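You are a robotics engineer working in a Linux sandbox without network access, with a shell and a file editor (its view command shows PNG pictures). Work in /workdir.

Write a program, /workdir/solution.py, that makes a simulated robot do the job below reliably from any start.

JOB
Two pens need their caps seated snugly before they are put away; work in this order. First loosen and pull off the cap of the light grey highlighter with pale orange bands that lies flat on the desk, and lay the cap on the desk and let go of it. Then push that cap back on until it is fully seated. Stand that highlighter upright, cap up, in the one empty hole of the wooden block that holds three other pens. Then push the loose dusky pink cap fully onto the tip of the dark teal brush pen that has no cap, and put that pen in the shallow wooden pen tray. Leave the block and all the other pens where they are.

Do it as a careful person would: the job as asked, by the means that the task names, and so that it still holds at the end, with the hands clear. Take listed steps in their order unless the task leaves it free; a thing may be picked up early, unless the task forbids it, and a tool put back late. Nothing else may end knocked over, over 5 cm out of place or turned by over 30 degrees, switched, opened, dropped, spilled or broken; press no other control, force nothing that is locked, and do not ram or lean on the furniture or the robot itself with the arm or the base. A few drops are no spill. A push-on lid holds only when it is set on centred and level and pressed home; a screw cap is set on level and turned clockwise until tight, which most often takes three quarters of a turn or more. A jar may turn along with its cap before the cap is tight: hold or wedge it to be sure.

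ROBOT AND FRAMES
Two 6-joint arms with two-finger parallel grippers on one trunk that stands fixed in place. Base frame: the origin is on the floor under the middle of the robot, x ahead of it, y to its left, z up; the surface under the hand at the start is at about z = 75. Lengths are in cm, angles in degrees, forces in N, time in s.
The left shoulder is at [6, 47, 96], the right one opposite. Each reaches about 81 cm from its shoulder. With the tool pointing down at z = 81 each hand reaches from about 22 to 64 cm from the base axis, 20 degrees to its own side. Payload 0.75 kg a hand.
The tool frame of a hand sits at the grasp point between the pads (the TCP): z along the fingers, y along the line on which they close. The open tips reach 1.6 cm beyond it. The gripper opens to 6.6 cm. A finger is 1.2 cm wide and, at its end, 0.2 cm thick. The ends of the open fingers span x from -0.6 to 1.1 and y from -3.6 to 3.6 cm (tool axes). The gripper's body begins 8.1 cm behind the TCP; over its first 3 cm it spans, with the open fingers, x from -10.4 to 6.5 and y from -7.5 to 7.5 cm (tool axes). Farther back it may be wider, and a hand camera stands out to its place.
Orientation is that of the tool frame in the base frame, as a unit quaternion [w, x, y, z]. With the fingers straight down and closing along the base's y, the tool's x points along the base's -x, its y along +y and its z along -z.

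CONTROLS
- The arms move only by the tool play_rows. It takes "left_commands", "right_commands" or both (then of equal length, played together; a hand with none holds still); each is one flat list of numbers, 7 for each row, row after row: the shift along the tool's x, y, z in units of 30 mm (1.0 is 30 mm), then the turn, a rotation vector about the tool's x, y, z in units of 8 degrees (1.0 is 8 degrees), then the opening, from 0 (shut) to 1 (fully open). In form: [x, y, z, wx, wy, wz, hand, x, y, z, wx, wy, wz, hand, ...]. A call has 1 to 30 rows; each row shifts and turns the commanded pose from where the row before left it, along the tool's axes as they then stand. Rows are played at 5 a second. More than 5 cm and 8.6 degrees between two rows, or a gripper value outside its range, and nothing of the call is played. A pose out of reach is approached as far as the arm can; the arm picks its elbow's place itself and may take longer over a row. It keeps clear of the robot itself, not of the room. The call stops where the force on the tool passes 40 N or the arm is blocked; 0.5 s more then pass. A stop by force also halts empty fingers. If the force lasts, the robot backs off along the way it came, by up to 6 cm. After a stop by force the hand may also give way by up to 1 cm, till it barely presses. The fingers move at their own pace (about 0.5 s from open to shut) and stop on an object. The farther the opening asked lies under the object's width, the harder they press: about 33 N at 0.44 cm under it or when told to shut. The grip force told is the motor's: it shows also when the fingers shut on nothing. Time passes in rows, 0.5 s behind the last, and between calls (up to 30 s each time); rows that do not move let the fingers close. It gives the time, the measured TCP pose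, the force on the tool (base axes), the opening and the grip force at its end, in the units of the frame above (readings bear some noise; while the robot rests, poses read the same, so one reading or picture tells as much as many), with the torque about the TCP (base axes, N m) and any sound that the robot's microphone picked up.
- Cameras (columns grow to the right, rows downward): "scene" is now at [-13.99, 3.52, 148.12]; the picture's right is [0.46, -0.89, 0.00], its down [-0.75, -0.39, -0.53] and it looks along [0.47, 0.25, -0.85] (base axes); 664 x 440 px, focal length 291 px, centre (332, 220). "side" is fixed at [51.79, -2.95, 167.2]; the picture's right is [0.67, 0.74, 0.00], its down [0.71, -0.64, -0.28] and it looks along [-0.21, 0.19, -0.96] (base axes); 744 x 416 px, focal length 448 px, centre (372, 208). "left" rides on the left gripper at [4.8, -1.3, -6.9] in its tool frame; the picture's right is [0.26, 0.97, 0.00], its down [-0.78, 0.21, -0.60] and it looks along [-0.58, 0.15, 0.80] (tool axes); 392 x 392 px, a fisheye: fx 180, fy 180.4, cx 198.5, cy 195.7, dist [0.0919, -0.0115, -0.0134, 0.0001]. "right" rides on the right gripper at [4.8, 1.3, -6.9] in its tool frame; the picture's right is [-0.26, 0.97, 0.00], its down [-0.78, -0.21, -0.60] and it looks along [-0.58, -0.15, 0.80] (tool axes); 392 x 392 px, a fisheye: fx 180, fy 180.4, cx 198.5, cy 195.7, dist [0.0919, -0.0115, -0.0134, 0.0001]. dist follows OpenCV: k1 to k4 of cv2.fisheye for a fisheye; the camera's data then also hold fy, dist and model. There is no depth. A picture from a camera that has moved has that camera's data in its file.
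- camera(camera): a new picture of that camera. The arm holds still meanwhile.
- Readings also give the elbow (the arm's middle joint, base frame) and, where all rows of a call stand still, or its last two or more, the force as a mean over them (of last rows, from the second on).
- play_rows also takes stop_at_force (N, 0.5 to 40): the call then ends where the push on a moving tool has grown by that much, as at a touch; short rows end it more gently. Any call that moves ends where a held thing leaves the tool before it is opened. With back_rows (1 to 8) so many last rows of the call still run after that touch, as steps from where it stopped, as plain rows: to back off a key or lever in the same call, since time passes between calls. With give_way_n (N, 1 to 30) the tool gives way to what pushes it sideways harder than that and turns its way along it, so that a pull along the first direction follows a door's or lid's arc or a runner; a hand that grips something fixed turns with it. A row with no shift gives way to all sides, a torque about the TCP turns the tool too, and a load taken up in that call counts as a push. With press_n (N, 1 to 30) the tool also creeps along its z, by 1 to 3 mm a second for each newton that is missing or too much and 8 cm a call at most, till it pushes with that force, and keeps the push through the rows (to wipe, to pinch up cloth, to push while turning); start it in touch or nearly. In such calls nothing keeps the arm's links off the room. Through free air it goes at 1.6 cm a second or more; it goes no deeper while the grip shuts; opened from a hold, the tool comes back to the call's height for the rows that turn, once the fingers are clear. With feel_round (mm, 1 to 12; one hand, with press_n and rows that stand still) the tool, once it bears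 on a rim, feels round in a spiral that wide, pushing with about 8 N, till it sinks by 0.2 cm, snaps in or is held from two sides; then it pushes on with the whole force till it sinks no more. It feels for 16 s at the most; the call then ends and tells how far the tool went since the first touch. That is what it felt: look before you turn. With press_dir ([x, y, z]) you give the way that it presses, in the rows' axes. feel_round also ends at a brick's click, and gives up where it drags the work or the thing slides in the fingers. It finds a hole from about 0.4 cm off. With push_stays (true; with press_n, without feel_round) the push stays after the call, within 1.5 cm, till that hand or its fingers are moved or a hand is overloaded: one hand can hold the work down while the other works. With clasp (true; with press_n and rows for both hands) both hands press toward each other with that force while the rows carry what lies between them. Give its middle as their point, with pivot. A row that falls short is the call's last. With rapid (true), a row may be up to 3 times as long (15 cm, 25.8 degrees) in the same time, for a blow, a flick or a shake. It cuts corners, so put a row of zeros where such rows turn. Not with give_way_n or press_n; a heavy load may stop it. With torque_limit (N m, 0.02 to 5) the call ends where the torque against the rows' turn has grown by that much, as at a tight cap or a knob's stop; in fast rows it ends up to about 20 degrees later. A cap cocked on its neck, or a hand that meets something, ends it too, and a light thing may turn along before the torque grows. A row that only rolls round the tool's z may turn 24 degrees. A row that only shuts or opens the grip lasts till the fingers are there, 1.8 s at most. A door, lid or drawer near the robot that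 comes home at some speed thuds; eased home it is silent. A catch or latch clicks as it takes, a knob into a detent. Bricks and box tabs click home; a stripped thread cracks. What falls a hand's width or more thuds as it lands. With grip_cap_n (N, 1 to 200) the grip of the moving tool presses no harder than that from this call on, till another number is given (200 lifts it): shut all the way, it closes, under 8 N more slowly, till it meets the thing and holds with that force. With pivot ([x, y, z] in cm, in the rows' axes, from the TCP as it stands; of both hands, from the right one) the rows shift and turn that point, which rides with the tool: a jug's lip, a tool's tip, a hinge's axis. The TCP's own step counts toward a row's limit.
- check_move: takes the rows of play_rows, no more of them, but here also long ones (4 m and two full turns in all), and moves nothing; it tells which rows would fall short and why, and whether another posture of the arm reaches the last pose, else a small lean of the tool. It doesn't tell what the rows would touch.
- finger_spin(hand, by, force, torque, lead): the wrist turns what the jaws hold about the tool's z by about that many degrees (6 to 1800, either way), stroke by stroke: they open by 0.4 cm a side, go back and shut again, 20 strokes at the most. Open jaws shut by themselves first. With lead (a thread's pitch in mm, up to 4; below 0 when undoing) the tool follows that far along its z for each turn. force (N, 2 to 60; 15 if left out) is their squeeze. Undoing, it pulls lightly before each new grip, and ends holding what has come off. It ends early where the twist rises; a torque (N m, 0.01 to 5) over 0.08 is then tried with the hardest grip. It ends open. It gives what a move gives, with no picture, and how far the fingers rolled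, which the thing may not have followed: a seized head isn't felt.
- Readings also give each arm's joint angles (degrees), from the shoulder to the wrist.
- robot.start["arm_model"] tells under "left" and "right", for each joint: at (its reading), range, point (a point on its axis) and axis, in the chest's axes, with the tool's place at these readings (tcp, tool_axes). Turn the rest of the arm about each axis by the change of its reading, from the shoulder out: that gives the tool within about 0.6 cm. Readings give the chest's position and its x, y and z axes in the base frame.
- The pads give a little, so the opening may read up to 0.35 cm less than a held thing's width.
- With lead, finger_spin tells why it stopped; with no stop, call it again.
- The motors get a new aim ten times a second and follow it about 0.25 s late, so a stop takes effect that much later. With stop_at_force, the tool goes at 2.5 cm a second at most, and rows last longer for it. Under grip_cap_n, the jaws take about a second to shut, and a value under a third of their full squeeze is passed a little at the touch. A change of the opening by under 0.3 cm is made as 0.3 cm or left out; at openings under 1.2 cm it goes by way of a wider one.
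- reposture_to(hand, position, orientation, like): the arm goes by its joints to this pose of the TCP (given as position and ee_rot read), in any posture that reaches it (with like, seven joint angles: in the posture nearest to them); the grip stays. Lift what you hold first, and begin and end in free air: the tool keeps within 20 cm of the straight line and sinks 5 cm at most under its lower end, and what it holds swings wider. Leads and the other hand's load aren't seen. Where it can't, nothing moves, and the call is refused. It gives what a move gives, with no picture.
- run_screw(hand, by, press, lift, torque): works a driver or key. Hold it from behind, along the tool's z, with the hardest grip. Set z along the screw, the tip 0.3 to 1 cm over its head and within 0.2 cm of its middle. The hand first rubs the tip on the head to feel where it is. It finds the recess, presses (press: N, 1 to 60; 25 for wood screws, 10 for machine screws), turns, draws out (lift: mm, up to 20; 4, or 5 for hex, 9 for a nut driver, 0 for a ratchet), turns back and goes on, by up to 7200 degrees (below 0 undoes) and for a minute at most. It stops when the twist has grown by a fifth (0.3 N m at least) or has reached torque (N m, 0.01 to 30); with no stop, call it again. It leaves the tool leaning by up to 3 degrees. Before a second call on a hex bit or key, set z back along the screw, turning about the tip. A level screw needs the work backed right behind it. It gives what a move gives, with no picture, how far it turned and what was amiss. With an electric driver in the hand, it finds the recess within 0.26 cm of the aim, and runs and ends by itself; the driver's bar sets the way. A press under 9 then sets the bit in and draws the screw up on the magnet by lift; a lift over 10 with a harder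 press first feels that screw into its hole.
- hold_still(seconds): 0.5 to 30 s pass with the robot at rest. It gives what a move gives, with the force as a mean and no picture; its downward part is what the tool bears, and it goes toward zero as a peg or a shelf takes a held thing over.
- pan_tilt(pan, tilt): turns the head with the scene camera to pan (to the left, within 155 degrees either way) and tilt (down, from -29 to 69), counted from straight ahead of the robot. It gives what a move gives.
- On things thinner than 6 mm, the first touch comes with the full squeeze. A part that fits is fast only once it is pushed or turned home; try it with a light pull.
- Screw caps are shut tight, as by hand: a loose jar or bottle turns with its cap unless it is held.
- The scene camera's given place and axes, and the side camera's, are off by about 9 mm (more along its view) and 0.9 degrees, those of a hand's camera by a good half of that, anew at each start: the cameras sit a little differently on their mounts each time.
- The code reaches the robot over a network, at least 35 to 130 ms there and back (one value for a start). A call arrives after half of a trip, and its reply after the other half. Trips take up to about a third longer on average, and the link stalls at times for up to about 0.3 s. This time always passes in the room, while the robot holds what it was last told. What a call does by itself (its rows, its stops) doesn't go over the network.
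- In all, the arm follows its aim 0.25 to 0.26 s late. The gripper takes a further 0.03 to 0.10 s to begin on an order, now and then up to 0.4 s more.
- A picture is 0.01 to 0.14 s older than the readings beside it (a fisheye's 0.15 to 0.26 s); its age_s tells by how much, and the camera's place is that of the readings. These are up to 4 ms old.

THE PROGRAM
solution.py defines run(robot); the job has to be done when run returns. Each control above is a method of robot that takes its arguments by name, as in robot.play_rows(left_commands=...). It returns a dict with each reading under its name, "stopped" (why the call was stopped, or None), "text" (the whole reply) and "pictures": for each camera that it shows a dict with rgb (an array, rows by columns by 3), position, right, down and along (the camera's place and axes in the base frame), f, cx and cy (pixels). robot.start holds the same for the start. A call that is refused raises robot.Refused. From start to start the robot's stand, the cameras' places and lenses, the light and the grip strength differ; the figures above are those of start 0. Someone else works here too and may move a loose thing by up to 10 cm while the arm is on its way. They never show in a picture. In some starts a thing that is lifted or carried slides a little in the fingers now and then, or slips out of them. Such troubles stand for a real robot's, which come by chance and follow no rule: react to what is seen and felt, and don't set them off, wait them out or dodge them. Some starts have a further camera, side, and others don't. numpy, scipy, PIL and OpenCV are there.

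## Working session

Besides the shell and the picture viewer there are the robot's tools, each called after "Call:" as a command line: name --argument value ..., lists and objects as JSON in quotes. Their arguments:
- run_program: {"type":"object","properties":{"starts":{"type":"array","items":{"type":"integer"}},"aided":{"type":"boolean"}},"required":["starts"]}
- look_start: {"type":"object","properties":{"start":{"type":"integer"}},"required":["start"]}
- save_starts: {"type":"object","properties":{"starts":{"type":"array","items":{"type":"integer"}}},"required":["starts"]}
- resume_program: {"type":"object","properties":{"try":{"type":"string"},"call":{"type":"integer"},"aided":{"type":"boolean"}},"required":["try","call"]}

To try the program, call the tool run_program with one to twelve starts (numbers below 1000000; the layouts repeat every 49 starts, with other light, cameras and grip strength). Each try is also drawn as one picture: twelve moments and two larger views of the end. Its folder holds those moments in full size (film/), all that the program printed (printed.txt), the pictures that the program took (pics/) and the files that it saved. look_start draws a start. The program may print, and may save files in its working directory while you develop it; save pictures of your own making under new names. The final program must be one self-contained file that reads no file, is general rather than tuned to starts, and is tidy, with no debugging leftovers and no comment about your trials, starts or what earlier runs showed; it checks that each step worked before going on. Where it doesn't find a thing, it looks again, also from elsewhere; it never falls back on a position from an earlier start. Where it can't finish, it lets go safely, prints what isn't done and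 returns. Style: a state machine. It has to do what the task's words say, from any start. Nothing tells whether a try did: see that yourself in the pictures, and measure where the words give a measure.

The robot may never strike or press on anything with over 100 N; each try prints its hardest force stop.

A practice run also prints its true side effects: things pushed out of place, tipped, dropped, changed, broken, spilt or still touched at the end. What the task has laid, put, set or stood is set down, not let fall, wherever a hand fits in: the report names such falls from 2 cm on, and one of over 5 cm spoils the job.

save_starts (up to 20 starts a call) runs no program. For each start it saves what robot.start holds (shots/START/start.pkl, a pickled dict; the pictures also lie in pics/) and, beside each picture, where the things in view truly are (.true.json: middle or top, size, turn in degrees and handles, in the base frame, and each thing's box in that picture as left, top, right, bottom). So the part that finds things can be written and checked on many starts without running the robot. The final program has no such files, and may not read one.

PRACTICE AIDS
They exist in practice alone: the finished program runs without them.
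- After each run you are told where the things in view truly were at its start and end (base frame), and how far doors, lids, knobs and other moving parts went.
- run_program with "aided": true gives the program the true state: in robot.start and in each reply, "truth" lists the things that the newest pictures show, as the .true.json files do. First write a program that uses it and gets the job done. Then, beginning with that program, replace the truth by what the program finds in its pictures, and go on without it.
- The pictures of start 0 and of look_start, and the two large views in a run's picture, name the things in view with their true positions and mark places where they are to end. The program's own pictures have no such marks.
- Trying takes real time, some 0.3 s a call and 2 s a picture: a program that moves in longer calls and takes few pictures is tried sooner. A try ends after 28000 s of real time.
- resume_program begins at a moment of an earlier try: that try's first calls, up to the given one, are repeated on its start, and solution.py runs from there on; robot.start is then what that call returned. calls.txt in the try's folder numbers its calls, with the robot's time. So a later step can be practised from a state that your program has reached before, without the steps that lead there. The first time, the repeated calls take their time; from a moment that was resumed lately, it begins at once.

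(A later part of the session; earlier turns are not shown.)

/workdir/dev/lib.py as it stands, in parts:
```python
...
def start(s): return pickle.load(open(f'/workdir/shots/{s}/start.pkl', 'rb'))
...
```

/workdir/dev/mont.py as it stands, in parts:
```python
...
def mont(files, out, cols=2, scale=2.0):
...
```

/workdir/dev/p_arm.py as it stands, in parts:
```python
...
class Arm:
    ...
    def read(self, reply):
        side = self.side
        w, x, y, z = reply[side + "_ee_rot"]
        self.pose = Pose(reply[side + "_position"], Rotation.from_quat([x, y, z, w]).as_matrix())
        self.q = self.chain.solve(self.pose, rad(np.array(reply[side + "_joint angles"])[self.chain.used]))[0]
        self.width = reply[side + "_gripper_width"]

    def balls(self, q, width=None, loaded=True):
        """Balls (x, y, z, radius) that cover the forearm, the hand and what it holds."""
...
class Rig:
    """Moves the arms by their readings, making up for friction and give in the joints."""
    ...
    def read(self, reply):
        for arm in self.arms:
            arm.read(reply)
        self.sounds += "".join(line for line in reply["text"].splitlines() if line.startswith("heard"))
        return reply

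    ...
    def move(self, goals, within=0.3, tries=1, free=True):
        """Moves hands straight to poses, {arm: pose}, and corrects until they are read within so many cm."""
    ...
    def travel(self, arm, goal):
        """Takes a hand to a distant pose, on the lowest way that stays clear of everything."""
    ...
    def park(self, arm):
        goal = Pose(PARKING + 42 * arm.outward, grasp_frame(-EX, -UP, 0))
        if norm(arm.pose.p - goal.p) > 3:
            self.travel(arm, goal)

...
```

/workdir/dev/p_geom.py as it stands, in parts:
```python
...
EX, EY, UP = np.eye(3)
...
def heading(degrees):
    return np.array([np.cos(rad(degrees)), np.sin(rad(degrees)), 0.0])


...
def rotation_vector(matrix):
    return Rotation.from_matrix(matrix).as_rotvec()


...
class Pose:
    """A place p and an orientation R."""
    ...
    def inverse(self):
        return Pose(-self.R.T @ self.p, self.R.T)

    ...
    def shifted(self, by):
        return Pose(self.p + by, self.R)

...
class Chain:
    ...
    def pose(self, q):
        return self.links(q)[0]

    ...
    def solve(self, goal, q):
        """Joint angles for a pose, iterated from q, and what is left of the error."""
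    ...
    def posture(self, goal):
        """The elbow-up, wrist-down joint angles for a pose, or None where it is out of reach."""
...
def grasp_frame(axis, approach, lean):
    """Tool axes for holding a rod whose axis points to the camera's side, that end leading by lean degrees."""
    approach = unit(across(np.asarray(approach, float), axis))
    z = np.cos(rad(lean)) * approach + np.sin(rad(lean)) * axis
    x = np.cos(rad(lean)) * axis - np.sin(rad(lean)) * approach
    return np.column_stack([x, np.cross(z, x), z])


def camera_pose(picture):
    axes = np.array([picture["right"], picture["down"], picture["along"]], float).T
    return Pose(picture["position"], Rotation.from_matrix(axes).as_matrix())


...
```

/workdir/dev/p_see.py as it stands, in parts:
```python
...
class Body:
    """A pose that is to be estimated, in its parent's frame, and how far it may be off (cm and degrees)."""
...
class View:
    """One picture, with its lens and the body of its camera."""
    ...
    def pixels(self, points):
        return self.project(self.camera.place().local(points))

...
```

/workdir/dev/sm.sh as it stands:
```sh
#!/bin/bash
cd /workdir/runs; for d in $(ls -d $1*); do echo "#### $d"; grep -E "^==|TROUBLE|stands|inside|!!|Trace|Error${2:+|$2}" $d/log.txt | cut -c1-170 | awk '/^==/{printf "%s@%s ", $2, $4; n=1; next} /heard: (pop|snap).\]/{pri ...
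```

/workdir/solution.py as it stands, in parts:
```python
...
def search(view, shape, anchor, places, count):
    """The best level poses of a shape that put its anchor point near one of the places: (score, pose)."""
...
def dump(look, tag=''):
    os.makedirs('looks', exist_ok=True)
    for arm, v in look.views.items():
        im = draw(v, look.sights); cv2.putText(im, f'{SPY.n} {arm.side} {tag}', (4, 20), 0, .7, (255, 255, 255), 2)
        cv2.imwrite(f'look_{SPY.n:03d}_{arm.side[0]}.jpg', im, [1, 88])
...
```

Call:
run_program --starts '[8,9,20,1037,52345,777]' --aided true

```text
start 8: the program ran to its end; ended at 1086 s after 571 calls; force stops 0; side effects: none; picture: runs/019_start8/film.png
truly, at the start (base frame, cm): apricot highlighter middle [54.2, -8.0, 75.6], turned -90.0 degrees; marker stand's hole top [52.0, -0.9, 75.4], turned -90.0 degrees; rose brush pen middle [54.0, 18.0, 75.5], turned -90.0 degrees; pen tray top [33.0, 21.0, 75.5], turned -90.0 degrees; black fineliner cap middle [51.9, 6.9, 87.2], turned 0.0 degrees; brick pen cap middle [40.0, 19.3, 76.1], turned -90.0 degrees; mist pen cap middle [40.2, 21.3, 76.1], turned -90.0 degrees; cocoa pen cap middle [40.1, 23.4, 76.1], turned -90.0 degrees; brick brush pen middle [32.5, 19.3, 76.0], turned -90.0 degrees; mist brush pen middle [32.7, 21.3, 76.0], turned -90.0 degrees; sky pen cap middle [40.0, 25.4, 76.1], turned -90.0 degrees; blush highlighter cap middle [51.9, 1.7, 87.2], turned 0.0 degrees; sepia fineliner cap middle [51.9, 4.3, 87.2], turned 0.0 degrees; pen tray middle [33.0, 21.0, 75.8], turned -90.0 degrees; cocoa brush pen middle [32.6, 23.4, 76.0], turned -90.0 degrees; plum pen cap middle [40.2, 27.5, 76.1], turned -90.0 degrees
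truly, at the end (base frame, cm): apricot highlighter middle [52.1, -1.0, 81.6], turned -13.0 degrees; marker stand's hole top [52.0, -0.9, 75.4], turned -90.0 degrees; rose brush pen middle [33.6, 13.7, 76.1], turned -83.0 degrees; pen tray top [33.0, 21.0, 75.5], turned -90.0 degrees; moss brush pen middle [32.5, 31.6, 76.0], turned -90.0 degrees; coral brush pen middle [32.6, 29.5, 76.0], turned -90.0 degrees; plum brush pen middle [32.7, 27.5, 76.0], turned -90.0 degrees; moss pen cap middle [40.0, 31.6, 76.1], turned -90.0 degrees; coral pen cap middle [40.1, 29.5, 76.1], turned -90.0 degrees; sky brush pen middle [32.5, 25.4, 76.0], turned -90.0 degrees; plum pen cap middle [40.2, 27.5, 76.1], turned -90.0 degrees; cocoa brush pen middle [32.6, 23.4, 76.0], turned -90.0 degrees; eraser middle [25.0, -23.0, 75.6], turned -90.0 degrees; sky pen cap middle [40.0, 25.4, 76.1], turned -90.0 degrees; mist brush pen middle [32.7, 21.3, 76.0], turned -90.0 degrees; cocoa pen cap middle [40.1, 23.4, 76.1], turned -90.0 degrees
truly, parts that move: print key slides from 0 (shut) to 2 (open) mm: -0 at the start, -0 to -0 on the way, -0 at the end; label printer's power key slides from 0 (shut) to 2 (open) mm: -0 at the start, -0 to -0 on the way, -0 at the end; cassette flap turns from 0 (shut) to 110 (open) degrees: -0 at the start, -0 to -0 on the way, -0 at the end
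cap_brush: the fingers missed the brush pen
cap_brush: the pink cap does not go over the tip

start 9: the program ran to its end; ended at 647 s after 307 calls; force stops 0; side effects: none; picture: runs/019_start9/film.png
truly, at the start (base frame, cm): apricot highlighter middle [54.2, -3.0, 75.6], turned -90.0 degrees; marker stand's hole top [52.0, 4.1, 75.4], turned -90.0 degrees; rose brush pen middle [54.1, 23.0, 75.5], turned -90.0 degrees; pen tray top [33.0, 26.0, 75.5], turned -90.0 degrees; sky brush pen middle [32.5, 30.4, 76.0], turned -90.0 degrees; plum brush pen middle [32.7, 32.5, 76.0], turned -90.0 degrees; cocoa brush pen middle [32.6, 28.4, 76.0], turned -90.0 degrees; coral brush pen middle [32.6, 34.5, 76.0], turned -90.0 degrees; sky pen cap middle [40.0, 30.4, 76.1], turned -90.0 degrees; mist brush pen middle [32.7, 26.3, 76.0], turned -90.0 degrees; plum pen cap middle [40.2, 32.5, 76.1], turned -90.0 degrees; cocoa pen cap middle [40.1, 28.4, 76.1], turned -90.0 degrees; moss brush pen middle [32.5, 36.6, 76.0], turned -90.0 degrees; coral pen cap middle [40.1, 34.5, 76.1], turned -90.0 degrees; mist pen cap middle [40.2, 26.3, 76.1], turned -90.0 degrees; brick brush pen middle [32.5, 24.3, 76.0], turned -90.0 degrees
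truly, at the end (base frame, cm): apricot highlighter middle [52.1, 4.1, 81.6], turned -7.0 degrees; marker stand's hole top [52.0, 4.0, 75.4], turned -90.0 degrees; rose brush pen middle [33.7, 18.8, 76.0], turned -109.0 degrees; pen tray top [33.0, 26.0, 75.5], turned -90.0 degrees; moss brush pen middle [32.5, 36.6, 76.0], turned -90.0 degrees; coral brush pen middle [32.6, 34.5, 76.0], turned -90.0 degrees; plum brush pen middle [32.7, 32.5, 76.0], turned -90.0 degrees; moss pen cap middle [40.0, 36.6, 76.1], turned -90.0 degrees; sky brush pen middle [32.5, 30.4, 76.0], turned -90.0 degrees; coral pen cap middle [40.1, 34.5, 76.1], turned -90.0 degrees; cocoa brush pen middle [32.6, 28.4, 76.0], turned -90.0 degrees; plum pen cap middle [40.2, 32.5, 76.1], turned -90.0 degrees; sky pen cap middle [40.0, 30.4, 76.1], turned -90.0 degrees; mist brush pen middle [32.7, 26.3, 76.0], turned -90.0 degrees; cocoa pen cap middle [40.1, 28.4, 76.1], turned -90.0 degrees; pen tray middle [33.0, 26.0, 75.8], turned -90.0 degrees
truly, parts that move: print key slides from 0 (shut) to 2 (open) mm: -0 at the start, -0 to -0 on the way, -0 at the end; label printer's power key slides from 0 (shut) to 2 (open) mm: -0 at the start, -0 to -0 on the way, -0 at the end; cassette flap turns from 0 (shut) to 110 (open) degrees: -0 at the start, -0 to -0 on the way, -0 at the end

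start 20: the program ran to its end; ended at 695 s after 327 calls; force stops 0; side effects: none; picture: runs/019_start20/film.png
truly, at the start (base frame, cm): apricot highlighter middle [54.2, -8.0, 75.6], turned -90.0 degrees; marker stand's hole top [52.0, -0.9, 75.4], turned -90.0 degrees; rose brush pen middle [54.0, 18.0, 75.5], turned -90.0 degrees; pen tray top [33.0, 21.0, 75.5], turned -90.0 degrees; black fineliner cap middle [51.9, 6.9, 87.2], turned 0.0 degrees; brick brush pen middle [32.5, 19.3, 76.0], turned -90.0 degrees; sepia fineliner cap middle [51.9, 4.3, 87.2], turned 0.0 degrees; mist brush pen middle [32.7, 21.3, 76.0], turned -90.0 degrees; cocoa brush pen middle [32.6, 23.4, 76.0], turned -90.0 degrees; pen tray middle [33.0, 21.0, 75.8], turned -90.0 degrees; blush highlighter cap middle [51.9, 1.7, 87.2], turned 0.0 degrees; brick pen cap middle [40.0, 19.3, 76.1], turned -90.0 degrees; sky brush pen middle [32.5, 25.4, 76.0], turned -90.0 degrees; mist pen cap middle [40.2, 21.3, 76.1], turned -90.0 degrees; cocoa pen cap middle [40.1, 23.4, 76.1], turned -90.0 degrees; plum brush pen middle [32.7, 27.5, 76.0], turned -90.0 degrees
truly, at the end (base frame, cm): apricot highlighter middle [51.6, -0.9, 81.6], turned -9.0 degrees; marker stand's hole top [51.7, -0.9, 75.4], turned -92.0 degrees; rose brush pen middle [33.8, 13.5, 76.1], turned -110.0 degrees; pen tray top [33.0, 21.0, 75.5], turned -90.0 degrees; moss brush pen middle [32.5, 31.6, 76.0], turned -90.0 degrees; coral brush pen middle [32.6, 29.5, 76.0], turned -90.0 degrees; moss pen cap middle [40.0, 31.6, 76.1], turned -90.0 degrees; plum brush pen middle [32.7, 27.5, 76.0], turned -90.0 degrees; coral pen cap middle [40.1, 29.5, 76.1], turned -90.0 degrees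; sky brush pen middle [32.5, 25.4, 76.0], turned -90.0 degrees; plum pen cap middle [40.2, 27.5, 76.1], turned -90.0 degrees; cocoa brush pen middle [32.6, 23.4, 76.0], turned -90.0 degrees; sky pen cap middle [40.0, 25.4, 76.1], turned -90.0 degrees; mist brush pen middle [32.7, 21.3, 76.0], turned -90.0 degrees; eraser middle [25.0, -23.0, 75.6], turned -90.0 degrees; cocoa pen cap middle [40.1, 23.4, 76.1], turned -90.0 degrees
truly, parts that move: print key slides from 0 (shut) to 2 (open) mm: -0 at the start, -0 to -0 on the way, -0 at the end; label printer's power key slides from 0 (shut) to 2 (open) mm: -0 at the start, -0 to -0 on the way, -0 at the end; cassette flap turns from 0 (shut) to 110 (open) degrees: -0 at the start, -0 to -0 on the way, -0 at the end

start 1037: the program ran to its end; ended at 491 s after 226 calls; force stops 1, the hardest at 40 N; side effects: none; picture: runs/019_start1037/film.png
truly, at the start (base frame, cm): apricot highlighter middle [54.2, -8.0, 75.6], turned -90.0 degrees; marker stand's hole top [52.0, -0.9, 75.4], turned -90.0 degrees; rose brush pen middle [54.0, 18.0, 75.5], turned -90.0 degrees; pen tray top [33.0, 21.0, 75.5], turned -90.0 degrees; plum pen cap middle [40.2, 27.5, 76.1], turned -90.0 degrees; sky pen cap middle [40.0, 25.4, 76.1], turned -90.0 degrees; coral pen cap middle [40.1, 29.5, 76.1], turned -90.0 degrees; cocoa pen cap middle [40.1, 23.4, 76.1], turned -90.0 degrees; moss pen cap middle [40.0, 31.6, 76.1], turned -90.0 degrees; mist pen cap middle [40.2, 21.3, 76.1], turned -90.0 degrees; plum brush pen middle [32.7, 27.5, 76.0], turned -90.0 degrees; sky brush pen middle [32.5, 25.4, 76.0], turned -90.0 degrees; brick pen cap middle [40.0, 19.3, 76.1], turned -90.0 degrees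; coral brush pen middle [32.6, 29.5, 76.0], turned -90.0 degrees; cocoa brush pen middle [32.6, 23.4, 76.0], turned -90.0 degrees; moss brush pen middle [32.5, 31.6, 76.0], turned -90.0 degrees
truly, at the end (base frame, cm): apricot highlighter middle [29.1, -8.2, 75.6], turned -179.0 degrees; marker stand's hole top [52.0, -0.9, 75.4], turned -90.0 degrees; rose brush pen middle [54.0, 18.0, 75.5], turned -90.0 degrees; pen tray top [33.0, 21.0, 75.5], turned -90.0 degrees; moss brush pen middle [32.5, 31.6, 76.0], turned -90.0 degrees; moss pen cap middle [40.0, 31.6, 76.1], turned -90.0 degrees; eraser middle [25.0, -23.0, 75.6], turned -90.0 degrees; coral brush pen middle [32.6, 29.5, 76.0], turned -90.0 degrees; coral pen cap middle [40.1, 29.5, 76.1], turned -90.0 degrees; plum brush pen middle [32.7, 27.5, 76.0], turned -90.0 degrees; plum pen cap middle [40.2, 27.5, 76.1], turned -90.0 degrees; sky brush pen middle [32.5, 25.4, 76.0], turned -90.0 degrees; sky pen cap middle [40.0, 25.4, 76.1], turned -90.0 degrees; cocoa brush pen middle [32.6, 23.4, 76.0], turned -90.0 degrees; cocoa pen cap middle [40.1, 23.4, 76.1], turned -90.0 degrees; bookmark ribbon middle [51.9, 41.1, 75.1], its own corners [[55.2, 41.6, 75.6], [55.0, 42.5, 75.6], [48.6, 40.6, 75.0], [48.9, 39.8, 75.0]], 100% lying open
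truly, parts that move: print key slides from 0 (shut) to 2 (open) mm: -0 at the start, -0 to -0 on the way, -0 at the end; label printer's power key slides from 0 (shut) to 2 (open) mm: -0 at the start, -0 to -0 on the way, -0 at the end; cassette flap turns from 0 (shut) to 110 (open) degrees: -0 at the start, -0 to -0 on the way, -0 at the end
recap: a move was stopped: stopped in row 2 (left hand): the force on the tool passed its limit at 40 N (the readings are from after the stop); the commanded pose is now the measured one
recover: the highlighter's cap does not lie where it was seen
recap: the fingers missed the highlighter's cap
Not done: push that cap back on; stand the highlighter in the block; push the pink cap onto the brush pen; put the brush pen in the tray; see that the highlighter still stands

start 52345: the program ran to its end; ended at 650 s after 326 calls; force stops 0; side effects: none; picture: runs/019_start52345/film.png
truly, at the start (base frame, cm): apricot highlighter middle [54.2, -13.0, 75.6], turned -90.0 degrees; marker stand's hole top [52.0, -5.9, 75.4], turned -90.0 degrees; rose brush pen middle [54.0, 13.0, 75.5], turned -90.0 degrees; pen tray top [33.0, 16.0, 75.5], turned -90.0 degrees; coral pen cap middle [40.1, 24.5, 76.1], turned -90.0 degrees; moss pen cap middle [40.0, 26.6, 76.1], turned -90.0 degrees; plum pen cap middle [40.2, 22.5, 76.1], turned -90.0 degrees; sky pen cap middle [40.0, 20.4, 76.1], turned -90.0 degrees; cocoa pen cap middle [40.1, 18.4, 76.1], turned -90.0 degrees; mist pen cap middle [40.2, 16.3, 76.1], turned -90.0 degrees; brick pen cap middle [40.0, 14.3, 76.1], turned -90.0 degrees; coral brush pen middle [32.6, 24.5, 76.0], turned -90.0 degrees; plum brush pen middle [32.7, 22.5, 76.0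], turned -90.0 degrees; moss brush pen middle [32.5, 26.6, 76.0], turned -90.0 degrees; sky brush pen middle [32.5, 20.4, 76.0], turned -90.0 degrees; cocoa brush pen middle [32.6, 18.4, 76.0], turned -90.0 degrees
truly, at the end (base frame, cm): apricot highlighter middle [52.7, -6.2, 81.6], turned -36.0 degrees; marker stand's hole top [52.6, -6.1, 75.4], turned -87.0 degrees; rose brush pen middle [33.8, 8.2, 76.1], turned -110.0 degrees; pen tray top [33.0, 16.0, 75.5], turned -90.0 degrees; moss brush pen middle [32.5, 26.6, 76.0], turned -90.0 degrees; eraser middle [25.0, -28.0, 75.6], turned -90.0 degrees; coral brush pen middle [32.6, 24.5, 76.0], turned -90.0 degrees; moss pen cap middle [40.0, 26.6, 76.1], turned -90.0 degrees; plum brush pen middle [32.7, 22.5, 76.0], turned -90.0 degrees; coral pen cap middle [40.1, 24.5, 76.1], turned -90.0 degrees; sky brush pen middle [32.5, 20.4, 76.0], turned -90.0 degrees; plum pen cap middle [40.2, 22.5, 76.1], turned -90.0 degrees; cocoa brush pen middle [32.6, 18.4, 76.0], turned -90.0 degrees; sky pen cap middle [40.0, 20.4, 76.1], turned -90.0 degrees; bookmark ribbon middle [51.9, 36.1, 75.1], its own corners [[55.2, 36.6, 75.6], [55.0, 37.5, 75.6], [48.6, 35.6, 75.0], [48.9, 34.8, 75.0]], 100% lying open; mist brush pen middle [32.7, 16.3, 76.0], turned -90.0 degrees
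truly, parts that move: print key slides from 0 (shut) to 2 (open) mm: -0 at the start, -0 to -0 on the way, -0 at the end; label printer's power key slides from 0 (shut) to 2 (open) mm: -0 at the start, -0 to -0 on the way, -0 at the end; cassette flap turns from 0 (shut) to 110 (open) degrees: -0 at the start, -0 to -0 on the way, -0 at the end

start 777: the program ran to its end; ended at 435 s after 215 calls; force stops 0; side effects: none; picture: runs/019_start777/film.png
truly, at the start (base frame, cm): apricot highlighter middle [54.2, -8.0, 75.6], turned -90.0 degrees; marker stand's hole top [52.0, -0.9, 75.4], turned -90.0 degrees; rose brush pen middle [54.1, 18.0, 75.5], turned -90.0 degrees; pen tray top [33.0, 21.0, 75.5], turned -90.0 degrees; mist brush pen middle [32.7, 21.3, 76.0], turned -90.0 degrees; cocoa brush pen middle [32.6, 23.4, 76.0], turned -90.0 degrees; cocoa pen cap middle [40.1, 23.4, 76.1], turned -90.0 degrees; mist pen cap middle [40.2, 21.3, 76.1], turned -90.0 degrees; sky brush pen middle [32.5, 25.4, 76.0], turned -90.0 degrees; brick brush pen middle [32.5, 19.3, 76.0], turned -90.0 degrees; sky pen cap middle [40.0, 25.4, 76.1], turned -90.0 degrees; brick pen cap middle [40.0, 19.3, 76.1], turned -90.0 degrees; pen tray middle [33.0, 21.0, 75.8], turned -90.0 degrees; plum brush pen middle [32.7, 27.5, 76.0], turned -90.0 degrees; plum pen cap middle [40.2, 27.5, 76.1], turned -90.0 degrees; coral brush pen middle [32.6, 29.5, 76.0], turned -90.0 degrees
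truly, at the end (base frame, cm): apricot highlighter middle [41.6, -21.1, 75.6], turned 29.0 degrees; marker stand's hole top [52.0, -0.9, 75.4], turned -90.0 degrees; rose brush pen middle [54.1, 18.0, 75.5], turned -90.0 degrees; pen tray top [33.0, 21.0, 75.5], turned -90.0 degrees; moss brush pen middle [32.5, 31.6, 76.0], turned -90.0 degrees; coral brush pen middle [32.6, 29.5, 76.0], turned -90.0 degrees; moss pen cap middle [40.0, 31.6, 76.1], turned -90.0 degrees; eraser middle [25.0, -23.0, 75.6], turned -90.0 degrees; plum brush pen middle [32.7, 27.5, 76.0], turned -90.0 degrees; coral pen cap middle [40.1, 29.5, 76.1], turned -90.0 degrees; plum pen cap middle [40.2, 27.5, 76.1], turned -90.0 degrees; sky brush pen middle [32.5, 25.4, 76.0], turned -90.0 degrees; sky pen cap middle [40.0, 25.4, 76.1], turned -90.0 degrees; cocoa brush pen middle [32.6, 23.4, 76.0], turned -90.0 degrees; cocoa pen cap middle [40.1, 23.4, 76.1], turned -90.0 degrees; mist brush pen middle [32.7, 21.3, 76.0], turned -90.0 degrees
truly, parts that move: print key slides from 0 (shut) to 2 (open) mm: -0 at the start, -0 to -0 on the way, -0 at the end; label printer's power key slides from 0 (shut) to 2 (open) mm: -0 at the start, -0 to -0 on the way, -0 at the end; cassette flap turns from 0 (shut) to 110 (open) degrees: -0 at the start, -0 to -0 on the way, -0 at the end
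recap: the fingers missed the highlighter's cap
recap: the fingers missed the highlighter's cap
recap: the fingers missed the highlighter's cap
Not done: push that cap back on; stand the highlighter in the block; push the pink cap onto the brush pen; put the brush pen in the tray; see that the highlighter still stands
```

```bash
/workdir/dev/sm.sh 019
```

```text
#### 019_start1037
prepare@0 survey@4 uncap@6 pop' lay_cap@58 recap@69 snap 
  !! 125 play_rows stopped in row 2 (left hand): the force on the tool passed its limit at 40 N (the readings are from after the stop); the commanded pose is now the meas
  TROUBLE 125 a move was stopped: stopped in row 2 (left hand): the force on the tool passed its limit at 40 N (the readings are from after the stop); the commanded pose 
recover@125 pop' 
  TROUBLE 142 the highlighter's cap does not lie where it was seen
recover@142 clear@161 survey@162 recap@164 
  TROUBLE 202 the fingers missed the highlighter's cap
give_up@202 recover@202 
#### 019_start20
prepare@0 survey@4 uncap@6 pop' lay_cap@57 recap@75 snap stand@122 
  stands 164 held 0.08 [ 0.43 -0.24 -0.01]
  stands 188 free 0.69 [-0.02  0.06  0.04]
clear@188 survey@191 cap_brush@193 
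  TROUBLE 233 the left arm cannot reach that far
  TROUBLE 233 the left arm cannot reach that far
  TROUBLE 233 the left arm cannot reach that far
snap put_in_tray@297 
  inside True [0.64 0.91] true [33.8, 13.5, 76.1] y-110.0 t90
clear@319 inspect@320 
  stands 324 free 0.68 [0.03 0.05 0.06]
  stands 325 free 0.68 [0.05 0.06 0.08]
clear@325 
#### 019_start52345
prepare@0 survey@4 uncap@6 pop' lay_cap@59 recap@70 snap stand@126 
  stands 165 held 0.07 [ 0.35 -0.2  -0.04]
  stands 189 free 0.64 [0.07 0.   0.02]
clear@189 survey@193 cap_brush@195 
  TROUBLE 233 the left arm cannot reach that far
  TROUBLE 233 the left arm cannot reach that far
  TROUBLE 233 the left arm cannot reach that far
snap put_in_tray@295 
  inside True [0.67 0.62] true [33.8, 8.2, 76.1] y-110.0 t90
clear@318 inspect@319 
  stands 323 free 0.69 [ 0.12 -0.    0.02]
  stands 324 free 0.68 [0.1  0.02 0.  ]
clear@324 
#### 019_start777
prepare@0 survey@4 uncap@6 pop' lay_cap@58 recap@68 
  TROUBLE 83 the fingers missed the highlighter's cap
recover@83 clear@104 survey@104 recap@106 
  TROUBLE 137 the fingers missed the highlighter's cap
recover@137 clear@157 survey@158 recap@160 
  TROUBLE 192 the fingers missed the highlighter's cap
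give_up@192 recover@192 
#### 019_start8
prepare@0 survey@4 uncap@6 pop' lay_cap@54 recap@65 snap stand@146 
  stands 184 held 0.06 [-0.12  0.23  0.01]
  stands 209 free 0.57 [ 0.14 -0.08  0.04]
clear@209 survey@212 cap_brush@214 
  TROUBLE 230 the fingers missed the brush pen
recover@230 clear@234 survey@234 cap_brush@236 
  TROUBLE 274 the left arm cannot reach that far
  TROUBLE 432 the pink cap does not go over the tip
recover@432 clear@466 survey@466 cap_brush@468 snap put_in_tray@540 
  TROUBLE 541 the left arm cannot reach that far
  inside True [0.74 0.63] true [33.6, 13.7, 76.1] y-83.0 t90
clear@563 inspect@564 
  stands 568 free 0.66 [ 0.17 -0.04  0.01]
  stands 569 free 0.65 [ 0.2  -0.03  0.03]
clear@569 
#### 019_start9
prepare@0 survey@5 uncap@7 pop' lay_cap@56 recap@73 snap stand@127 
  stands 166 held 0.07 [ 0.5   0.1  -0.16]
  stands 187 free 0.63 [0.08 0.05 0.  ]
clear@187 survey@190 cap_brush@192 
  TROUBLE 230 the left arm cannot reach that far
  TROUBLE 230 the left arm cannot reach that far
snap put_in_tray@278 
  inside True [0.76 1.02] true [33.7, 18.8, 76.0] y-109.0 t90
clear@299 inspect@300 
  stands 304 free 0.66 [0.08 0.07 0.01]
  stands 305 free 0.65 [0.08 0.05 0.  ]
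clear@305 
```

```bash
cd /workdir/runs/019_start777; sed -n '/== lay_cap/,/== recover/p' log.txt | cut -c1-175; grep -A14 "pinch highlighter's cap" log.txt | grep -v bias | tail -13 | cut -c1-150
```

```text
== lay_cap call 58 t 122.0 cpu 11
  place [33.56 -6.9  75.55] hd 150.0 el 0.0
   travel 59 l to [31.75 -5.87 78.84] err [-0.07  0.04 -0.  ] margin 25 [  70.   45.   77.  -27.   41. -122.]
   move 60 l err [ 0.05 -0.06  0.01] 0.5deg at [31.81 -5.93 78.05]
   move 61 l err [ 0.09 -0.12  0.09] 0.5deg at [31.85 -5.99 77.68]
   move 62 l err [ 0.18 -0.13  0.59] 0.7deg at [31.93 -6.   77.73]
   move 65 l err [ 0.19 -0.1   0.47] 0.8deg at [32.31 -6.13 78.88]
   move 67 l err [ 0.11 -0.13  0.45] 0.6deg at [32.41 -6.29 82.37]
   look 68 [0.82]
      l w 5.53 bias [-1.14 -0.43  1.62] [ 0.97 -0.56 -0.19]
  recognised highlighter's cap False [32.32 -6.92 75.55] hd 149.3 el -0.0 true [32.7, -6.0, 75.5] y61.0 t91
== recap call 68 t 144.1 cpu 11
   travel 69 l to [32.07 -6.76 83.55] err [ 0.18 -0.09  1.14] margin 30 [  70.   40.   74.  -26.   46. -125.]
   look 70 [0.83]
      l w 5.53 bias [-0.39 -0.25  0.59] [ 0.74 -0.29  0.06]
  recognised highlighter's cap False [32.22 -7.3  75.55] hd 149.1 el -0.0 true [32.7, -6.0, 75.5] y61.0 t91
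  pinch highlighter's cap left 20.0 hold at 2.10 y 0.00 deep -0.00 lean 28.0 yaw 0.0 roll 0
   move 73 l err [ 0.06 -0.05  0.12] 0.3deg at [32.02 -7.2  79.17]
   look 74 [0.82]
      l w 4.52 bias [-0.23 -0.25  0.68] [ 0.76 -0.27  0.04]
   move 77 l err [ 0.17 -0.16  0.6 ] 0.4deg at [32.11 -7.29 77.45]
   look 78 [0.84]
      l w 2.82 bias [-0.12 -0.26  0.69] [ 0.79 -0.25  0.  ]
   move 80 l err [ 0.28 -0.18  0.9 ] 0.4deg at [32.2  -7.31 77.45]
   move 81 l err [ 0.27 -0.17  1.97] 0.4deg at [32.19 -7.3  77.42]
  TROUBLE 83 the fingers missed the highlighter's cap
== recover call 83 t 162.5 cpu 11
  pinch highlighter's cap left 19.8 hold at 2.10 y 0.00 deep -0.00 lean 28.0 yaw 0.0 roll 0
   move 182 l err [0.17 0.02 1.18] 0.5deg at [33.73 -6.07 80.23]
   look 183 [0.78]
   move 186 l err [-0.34  1.09 -0.35] 2.3deg at [33.21 -4.98 76.5 ]
   look 187 [0.56]
   move 189 l err [-0.18  0.97 -0.13] 2.2deg at [33.35 -5.08 76.42]
   move 190 l err [-0.18  0.98  0.96] 2.2deg at [33.35 -5.07 76.41]
  TROUBLE 192 the fingers missed the highlighter's cap
== give_up call 192 t 378.6 cpu 17
== recover call 192 t 378.6 cpu 17
   move 195 l err [ 0.31 -1.26  1.32] 1.9deg at [31.53 -5.76 82.38]
   travel 197 l to [29.65 42.   98.85] err [ 2.88 -0.6   3.88] margin 44 [ 14. -18. 113.  -3.  82.  17.]
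  place [ 39.09 -17.69  75.55] hd 120.0 el 0.0
```

```bash
cd /workdir/runs/019_start777; ls film; cat ../../dev/mont.py; sed -n '/== uncap/,/== lay_cap/p' log.txt | grep -E 'travel|meeting' | cut -c1-170; python ../../dev/mont.py 2 0.6 look_068_l.jpg look_078_l.jpg look_183_l.jpg look_187_l.jpg
```

```text
00_0s.png
01_27s.png
02_45s.png
03_75s.png
04_104s.png
05_135s.png
06_162s.png
07_209s.png
08_254s.png
09_319s.png
10_363s.png
11_435s.png
import sys, cv2, numpy as np
def mont(files, out, cols=2, scale=2.0):
    ims=[]
    for f in files:
        i=cv2.imread(f) if isinstance(f,str) else f
        i=cv2.resize(i,None,fx=scale,fy=scale,interpolation=cv2.INTER_CUBIC if scale>1 else cv2.INTER_AREA)
        if isinstance(f,str): cv2.putText(i,f.split('/')[-1],(5,18),0,0.6,(0,255,255),1)
        ims.append(i)
    h=max(i.shape[0] for i in ims); w=max(i.shape[1] for i in ims)
    rows=(len(ims)+cols-1)//cols
    M=np.zeros((rows*h,cols*w,3),np.uint8)
    for k,i in enumerate(ims): M[k//cols*h:k//cols*h+i.shape[0],k%cols*w:k%cols*w+i.shape[1]]=i
    cv2.imwrite(out,M)
if __name__=='__main__':
    mont(sys.argv[3:], '/workdir/m.png', int(sys.argv[1]), float(sys.argv[2]))
   travel 9 r to [54.04 -8.52 83.55] err [-0.04  0.09  0.77] margin 25 [  46.   45.   64.  -25.   52. -122.]
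  meeting [ 36. -14.  84.] hd 90.0 el 0.0 ups [ 0.5  -0.    0.87] [-0.87  0.    0.5 ]
   travel 28 r to [ 36.11 -17.5   84.15] err [-0.13 -0.06 -0.11] margin 40 [ 26.  30.  99.  41.  70. 103.]
   travel 31 l to [ 29.94 -11.9   87.5 ] err [0.27 0.24 0.12] margin 27 [  81.   43.   83.  -88.   43. -140.]
```

View /workdir/runs/019_start777/film.png

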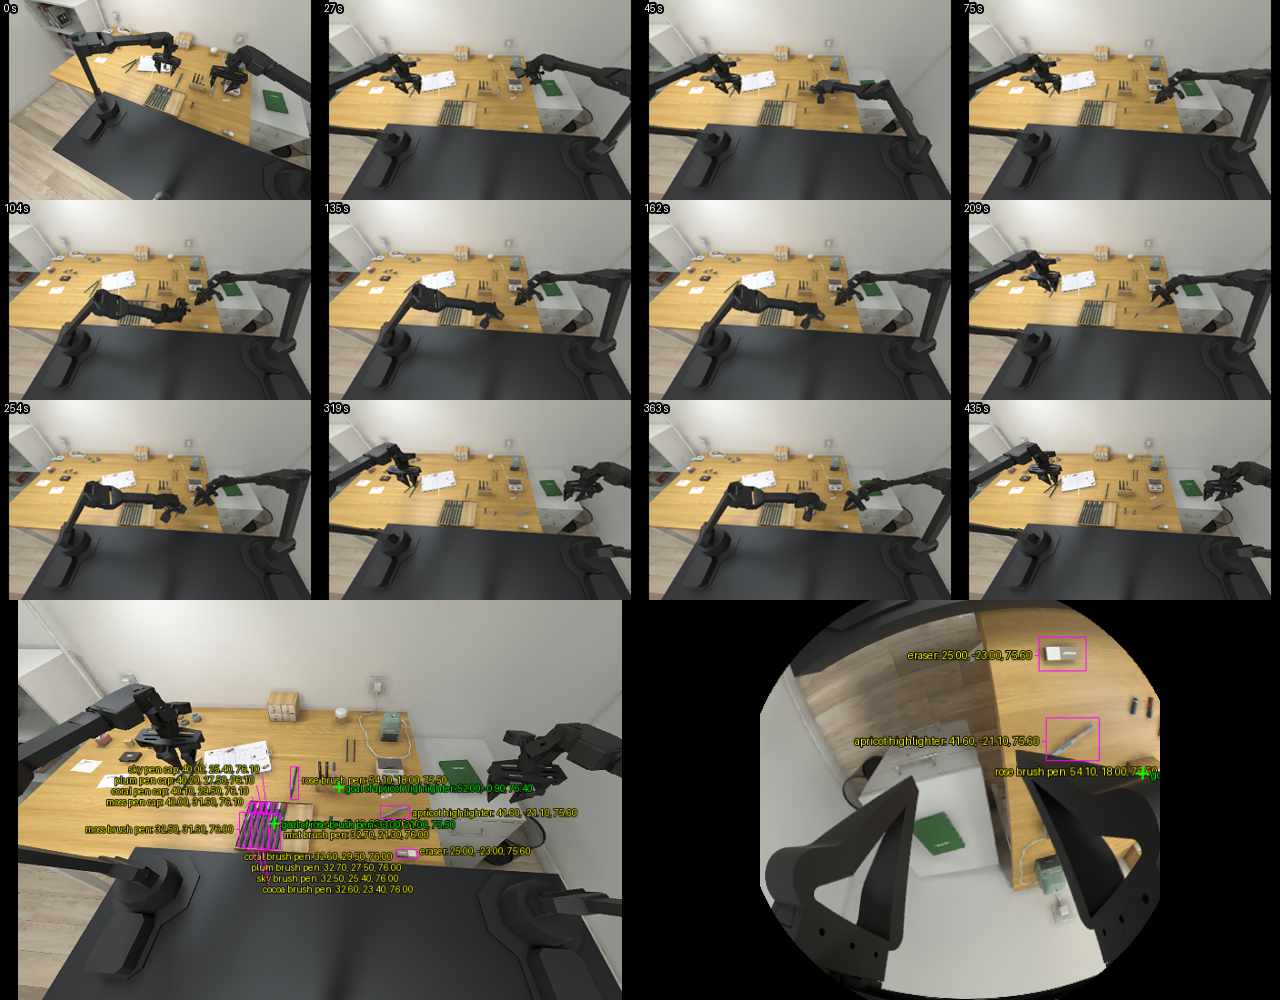

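```bash
cd /workdir/dev; cat > x1.py <<'EOF'
def run(robot):
    st = robot.start
    print(st['text'][:700])
    import pickle
    s0 = pickle.load(open('/workdir/shots/2/start.pkl','rb')) if False else None
    w,x,y,z = st['left_ee_rot']; R = Rotation.from_quat([x,y,z,w]).as_matrix()
    d = R.T @ np.array([0,0,-2.5])/3
    r = robot.check_move(left_commands=[*d,0,0,0,0.42]); print('CHECK', r.keys(), r['text'])
    r = robot.play_rows(left_commands=[*(d/2),0,0,0,0.42]*2); print('PLAY', r['text'][:900])
    for c in ('scene','side','right'):
        try: robot.camera(camera=c)
        except robot.Refused as e: print(e)
EOF
cat p_geom.py x1.py > ../solution.py; sed -n 74,84p ../runs/019_start777/calls.txt
```

```text
74 153.0 s camera
75 154.6 s play_rows
76 156.8 s play_rows
77 157.6 s play_rows
78 157.6 s camera
79 158.4 s play_rows
80 159.2 s play_rows
81 160.0 s play_rows
82 160.9 s play_rows
83 162.5 s play_rows
84 163.6 s hold_still
```

Call:
resume_program --try "019_start777" --call 77 --aided true

```text
start 777: the program ran to its end; ended at 159 s after 5 calls; force stops 0; side effects: highlighter apricot is still touched; picture: runs/020_start777/film.png
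truly, at the start (base frame, cm): apricot highlighter middle [54.2, -8.0, 75.6], turned -90.0 degrees; marker stand's hole top [52.0, -0.9, 75.4], turned -90.0 degrees; rose brush pen middle [54.1, 18.0, 75.5], turned -90.0 degrees; pen tray top [33.0, 21.0, 75.5], turned -90.0 degrees; mist brush pen middle [32.7, 21.3, 76.0], turned -90.0 degrees; cocoa brush pen middle [32.6, 23.4, 76.0], turned -90.0 degrees; cocoa pen cap middle [40.1, 23.4, 76.1], turned -90.0 degrees; mist pen cap middle [40.2, 21.3, 76.1], turned -90.0 degrees; sky brush pen middle [32.5, 25.4, 76.0], turned -90.0 degrees; brick brush pen middle [32.5, 19.3, 76.0], turned -90.0 degrees; sky pen cap middle [40.0, 25.4, 76.1], turned -90.0 degrees; brick pen cap middle [40.0, 19.3, 76.1], turned -90.0 degrees; pen tray middle [33.0, 21.0, 75.8], turned -90.0 degrees; plum brush pen middle [32.7, 27.5, 76.0], turned -90.0 degrees; plum pen cap middle [40.2, 27.5, 76.1], turned -90.0 degrees; coral brush pen middle [32.6, 29.5, 76.0], turned -90.0 degrees
truly, at the end (base frame, cm): apricot highlighter middle [36.3, -17.7, 83.9], turned -1.0 degrees; marker stand's hole top [52.0, -0.9, 75.4], turned -90.0 degrees; rose brush pen middle [54.1, 18.0, 75.5], turned -90.0 degrees; pen tray top [33.0, 21.0, 75.5], turned -90.0 degrees; apricot highlighter cap middle [32.7, -6.0, 75.5], turned 61.0 degrees; rose pen cap middle [35.6, 2.0, 75.6], turned -90.0 degrees; eraser middle [25.0, -23.0, 75.6], turned -90.0 degrees; misspelt label middle [49.5, -19.0, 75.0], turned -66.0 degrees; label printer's power key middle [56.6, -18.4, 78.8], slid to -0.0 (shut 0.0, open 0.2); print key middle [56.6, -23.2, 78.8], slid to -0.0 (shut 0.0, open 0.2); blush highlighter middle [52.0, 1.7, 81.6], turned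 0.0 degrees; marker stand middle [52.0, 3.0, 77.9], turned -90.0 degrees; sepia fineliner middle [52.0, 4.3, 81.6], turned 0.0 degrees; blush highlighter cap middle [51.9, 1.7, 87.2], turned 0.0 degrees; black fineliner middle [52.0, 6.9, 81.6], turned 0.0 degrees; sepia fineliner cap middle [51.9, 4.3, 87.2], turned 0.0 degrees
truly, parts that move: print key slides from 0 (shut) to 2 (open) mm: -0 at the start, -0 to -0 on the way, -0 at the end; label printer's power key slides from 0 (shut) to 2 (open) mm: -0 at the start, -0 to -0 on the way, -0 at the end; cassette flap turns from 0 (shut) to 110 (open) degrees: -0 at the start, -0 to -0 on the way, -0 at the end
time: 157.6
left_position: [31.13, -7.01, 79.05]
left_ee_rot: [0.074, 0.933, -0.26, 0.236]
left_force: [1.7, -2.8, 5.6]
left_moment: [0.25, 0.08, 0.18]
left_gripper_width: 2.82
left_gripper_force: 0.1
left_joint angles: [70.7, 47.1, 0.0, 74.0, -27.9, 38.9, -121.6]
left_elbow: [14.61, 22.39, 112.11]
left hand out of reach, approached as far as the arm can: row 1 (row 1: the arm would meet the robot's body; short by 1.2 cm and 1.0 degrees)
right_position: [36.41, -18.45, 84.95]
right_ee_rot: [-0.342, 0.71, 0.616, -0.011]
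right_force: [1.2, 0.7, -1.6]
right_moment: [0.02, 0.02, 0.01]
right_gripper_width: 0.99
right_gripper_force: 24.4
right_joint angles: [26.1, 29.9, 0.0, 98.8, 40.8, 70.3, 103.
CHECK dict_keys(['stopped', 'text', 'left hand would fall short', 'truth', 'pictures']) left hand would fall short: row 1 (row 1: the arm would meet the robot's body; short by 2.5 cm and 0.0 degrees; no clear posture reaches the last pose from here; it does with the tool turned by [-11.0, 7.0, -7.0] degrees about the base axes)
PLAY time: 158.4
left_position: [31.12, -7.0, 79.02]
left_ee_rot: [0.073, 0.933, -0.26, 0.236]
left_force: [1.6, -2.8, 4.4]
left_moment: [0.28, 0.09, 0.15]
left_gripper_width: 2.82
left_gripper_force: 0.0
left_joint angles: [70.7, 47.1, 0.0, 74.0, -27.9, 38.9, -121.6]
left_elbow: [14.6, 22.4, 112.0]
left hand out of reach, approached as far as the arm can: row 1 (row 1: the arm would meet the robot's body; short by 1.3 cm and 0.0 degrees)
right_position: [36.41, -18.45, 84.95]
right_ee_rot: [-0.342, 0.71, 0.616, -0.011]
right_force: [1.9, 1.1, -0.8]
right_moment: [0.04, 0.04, -0.03]
right_gripper_width: 0.99
right_gripper_force: 25.1
right_joint angles: [26.1, 29.9, 0.0, 98.8, 40.8, 70.3, 103.3]
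right_elbow: [24.13, -38.11, 118.99]
left joints allow a turn about the tool's z of: [50.0, 0.0]
chest position: [0.01, -0.0, 95.99]
chest axes: [[1.0, 0.0, 0.0], [0.0, 1.0, 0.0], [0.0, 0.0, 1.0]]
hea
```

```bash
cd /workdir/dev; cat > x2.py <<'EOF'
import re, pickle
np.set_printoptions(precision=2, suppress=True, linewidth=200)
def run(robot):
    rig = Rig(robot, {'stand': (Pose([-15,0,42],np.eye(3)), np.array([30,70,42.]))}); arm = rig.left; out=[]
    rig.park(rig.right)
    rig.travel(arm, Pose((42, 5, 100), grasp_frame(EX, -UP, 0)))
    cur = arm.chain.pose(arm.aim)
    def row(a, b):
        s = a.inverse() * b; return [*(s.p / 3), *(np.degrees(rotation_vector(s.R)) / 8), 1.0]
    for name, hd, lean in (('rear', 0, 0), ('rear28', 0, 28), ('side', -90, 0), ('side28',-90,28), ('rear28b', -30, 28), ('cam', -150, 0)):
        for z in (77, 80, 84, 88, 94):
            R = grasp_frame(heading(hd), -UP, lean); A = Pose((42, 5, 100), R); B = Pose((42, 5, z), R); C = Pose((12, 5, z), R)
            r = robot.check_move(left_commands=row(cur, A) + row(A, B) + row(B, C)); t = r['text']
            m = re.search(r'row (\d): (.*?); short by ([\d.]+) cm', t)
            if m and m[1] == '3':
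                P = Pose((12 + float(m[3]), 5, z), R); q = arm.chain.posture(P); b = arm.balls(q, 6.6)
                out.append((name, z, P.p, P.R, b)); k = np.argsort(b[:, 0] - b[:, 3])[:3]
                print(name, z, m[2][-12:], 'x', P.p[0], 'nearest', [(i, round(b[i,0]-b[i,3],1), round(b[i,2]-b[i,3],1)) for i in k.tolist()].__repr__().replace('np.float64',''))
            else: print(name, z, t[:100])
    pickle.dump(out, open('probe.pkl', 'wb'))
    for k in range(2):
        G = Pose((32, 30, 98), grasp_frame(-EX, -UP, 0)); x,y,z,w = Rotation.from_matrix(G.R).as_quat()
        rig.read(robot.reposture_to(hand='left', position=list(G.p), orientation=[w,x,y,z])); arm.aim = arm.chain.solve(G, arm.q)[0]
        print('repost', arm.pose.p - G.p, np.degrees(arm.q - arm.aim))
        for d in ((3,0,0),(0,3,-3),(0,0,0)):
            g = G.shifted(np.array(d)); rig.move({arm: g}); print('  err', arm.pose.p - g.p)
EOF
cat p_geom.py p_arm.py x2.py > ../solution.py
```

```text
(no output)
```

Call:
run_program --starts '[0]' --aided true

```text
start 0: the program ran to its end; ended at 40 s after 42 calls; force stops 0; side effects: none; picture: runs/021_start0/film.png
truly, at the start (base frame, cm): apricot highlighter middle [54.2, -3.0, 75.6], turned -90.0 degrees; marker stand's hole top [52.0, 4.1, 75.4], turned -90.0 degrees; rose brush pen middle [54.1, 23.0, 75.5], turned -90.0 degrees; pen tray top [33.0, 26.0, 75.5], turned -90.0 degrees; blush highlighter cap middle [51.9, 6.7, 87.2], turned 0.0 degrees; sepia fineliner cap middle [51.9, 9.3, 87.2], turned 0.0 degrees; black fineliner cap middle [51.9, 11.9, 87.2], turned 0.0 degrees; rose pen cap middle [35.6, 7.0, 75.6], turned -90.0 degrees; blush highlighter middle [52.0, 6.7, 81.6], turned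 0.0 degrees; sepia fineliner middle [52.0, 9.3, 81.6], turned 0.0 degrees; black fineliner middle [52.0, 11.9, 81.6], turned 0.0 degrees; marker stand middle [52.0, 8.0, 77.9], turned -90.0 degrees; misspelt label middle [49.5, -14.0, 75.0], turned -66.0 degrees; eraser middle [25.0, -18.0, 75.6], turned -90.0 degrees; label printer's power key middle [56.6, -13.4, 78.8], slid to -0.0 (shut 0.0, open 0.2); brick brush pen middle [32.5, 24.3, 76.0], turned -90.0 degrees
truly, at the end (base frame, cm): apricot highlighter middle [54.2, -3.0, 75.6], turned -90.0 degrees; marker stand's hole top [52.0, 4.1, 75.4], turned -90.0 degrees; rose brush pen middle [54.1, 23.0, 75.5], turned -90.0 degrees; pen tray top [33.0, 26.0, 75.5], turned -90.0 degrees; cocoa brush pen middle [32.6, 28.4, 76.0], turned -90.0 degrees; sky brush pen middle [32.5, 30.4, 76.0], turned -90.0 degrees; mist brush pen middle [32.7, 26.3, 76.0], turned -90.0 degrees; plum brush pen middle [32.7, 32.5, 76.0], turned -90.0 degrees; brick brush pen middle [32.5, 24.3, 76.0], turned -90.0 degrees; coral brush pen middle [32.6, 34.5, 76.0], turned -90.0 degrees; pen tray middle [33.0, 26.0, 75.8], turned -90.0 degrees; moss brush pen middle [32.5, 36.6, 76.0], turned -90.0 degrees; sky pen cap middle [40.0, 30.4, 76.1], turned -90.0 degrees; cocoa pen cap middle [40.1, 28.4, 76.1], turned -90.0 degrees; mist pen cap middle [40.2, 26.3, 76.1], turned -90.0 degrees; plum pen cap middle [40.2, 32.5, 76.1], turned -90.0 degrees
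truly, parts that move: label printer's power key slides from 0 (shut) to 2 (open) mm: -0 at the start, -0 to -0 on the way, -0 at the end
, (6.6), (106.1))]
rear28 84 robot's body x 17.3 nearest [(20, (2.8), (116.3)), (19, (3.1), (112.6)), (13, (3.2), (86.5))]
rear28 88 every row is in reach
rear28 94 every row is in reach
side 77 left hand would fall short: row 1, 2, 3 (row 1: joint 6 at its end (1 is at the shoulder); short by 
side 80 left hand would fall short: row 1, 2, 3 (row 1: joint 6 at its end (1 is at the shoulder); short by 
side 84 left hand would fall short: row 1, 2, 3 (row 1: joint 6 at its end (1 is at the shoulder); short by 
side 88 left hand would fall short: row 1, 2, 3 (row 1: joint 6 at its end (1 is at the shoulder); short by 
side 94 left hand would fall short: row 1, 2, 3 (row 1: joint 6 at its end (1 is at the shoulder); short by 
side28 77 left hand would fall short: row 1, 2, 3 (row 1: joint 6 at its end (1 is at the shoulder); short by 
side28 80 left hand would fall short: row 1, 2, 3 (row 1: joint 6 at its end (1 is at the shoulder); short by 
side28 84 left hand would fall short: row 1, 2, 3 (row 1: joint 6 at its end (1 is at the shoulder); short by 
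side28 88 left hand would fall short: row 1, 2, 3 (row 1: joint 6 at its end (1 is at the shoulder); short by 
side28 94 left hand would fall short: row 1, 2, 3 (row 1: joint 6 at its end (1 is at the shoulder); short by 
rear28b 77 robot's body x 31.8 nearest [(20, (11.3), (113.5)), (19, (13.0), (108.9)), (18, (14.7), (104.3))]
rear28b 80 robot's body x 23.9 nearest [(20, (6.8), (116.2)), (19, (7.8), (111.7)), (18, (8.8), (107.2))]
rear28b 84 robot's body x 18.9 nearest [(20, (4.0), (118.2)), (19, (4.6), (114.1)), (18, (5.1), (110.0))]
rear28b 88 every row is in reach
rear28b 94 every row is in reach
cam 77 left hand would fall short: row 1, 2, 3 (row 1: joint 6 at its end (1 is at the shoulder); short by 
cam 80 left hand would fall short: row 1, 2, 3 (row 1: joint 6 at its end (1 is at the shoulder); short by 
cam 84 left hand would fall short: row 1, 2, 3 (row 1: joint 6 at its end (1 is at the shoulder); short by 
cam 88 left hand would fall short: row 1, 2, 3 (row 1: joint 6 at its end (1 is at the shoulder); short by 
cam 94 left hand would fall short: row 1, 2, 3 (row 1: joint 6 at its end (1 is at the shoulder); short by 
repost [ 0.   -0.11 -0.83] [ 0.12  1.87 -0.36  0.07  0.5  -0.47]
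  err [-0.06  0.02 -0.74]
  err [-0.11 -0.02 -0.56]
  err [-0.05 -0.16 -0.42]
repost [-0.04 -0.13 -0.44] [ 0.24  0.84 -0.04 -0.    0.02  0.24]
  err [ 0.03  0.04 -0.12]
  err [ 0.1   0.07 -0.21]
  err [-0.17  0.01 -0.07]
```

```bash
cd /workdir/dev; cat > an10.py <<'EOF'
from lib import *
P=pickle.load(open('/workdir/runs/021_start0/probe.pkl','rb'))
for name,z,p,R,b in P:
    print(name,z,'x',round(p[0],1),'tip',b[0].round(1),'rear',b[12].round(1),b[13].round(1))
# stand edge from the scene and side pictures
st=start(0)
for c in ('scene','side'):
    p=st['pictures'][c]; v=View(p,Body(camera_pose(p))); im=cv2.resize(p['rgb'][...,::-1].copy(),None,fx=1,fy=1)
    for (x,z),col in (((19,75),(0,0,255)),((19,78),(0,255,0)),((21,78),(255,0,0)),((21,75),(0,255,255))):
        px=v.pixels(np.array([[x,y,z] for y in range(-40,60,10)],float))
        for a in px: cv2.circle(im,tuple(int(round(k)) for k in a),1,col,-1)
    cv2.imwrite(f'/tmp/{c}.png',im)
mont(['/tmp/scene.png','/tmp/side.png'],'/workdir/m.png',1,1.5)
EOF
python an10.py
```

```text
rear 77 x 20.3 tip [20.6  1.5 75.9  0.6] rear [14.8  5.  87.   1.6] [11.3  5.  86.5  1.7]
rear 80 x 19.4 tip [19.7  1.5 78.9  0.6] rear [13.9  5.  90.   1.6] [10.4  5.  89.5  1.7]
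rear 84 x 17.9 tip [18.2  1.5 82.9  0.6] rear [12.4  5.  94.   1.6] [ 8.9  5.  93.5  1.7]
rear28 77 x 33.1 tip [33.9  1.5 76.2  0.6] rear [23.5  5.  83.2  1.6] [20.7  5.  81.2  1.7]
rear28 80 x 22.0 tip [22.8  1.5 79.2  0.6] rear [12.4  5.  86.2  1.6] [ 9.6  5.  84.2  1.7]
rear28 84 x 17.3 tip [18.1  1.5 83.2  0.6] rear [ 7.7  5.  90.2  1.6] [ 4.9  5.  88.2  1.7]
rear28b 77 x 31.8 tip [30.8  1.6 76.2  0.6] rear [23.5  9.8 83.2  1.6] [21.1 11.2 81.2  1.7]
rear28b 80 x 23.9 tip [22.9  1.6 79.2  0.6] rear [15.6  9.8 86.2  1.6] [13.2 11.2 84.2  1.7]
rear28b 84 x 18.9 tip [17.9  1.6 83.2  0.6] rear [10.6  9.8 90.2  1.6] [ 8.2 11.2 88.2  1.7]
```

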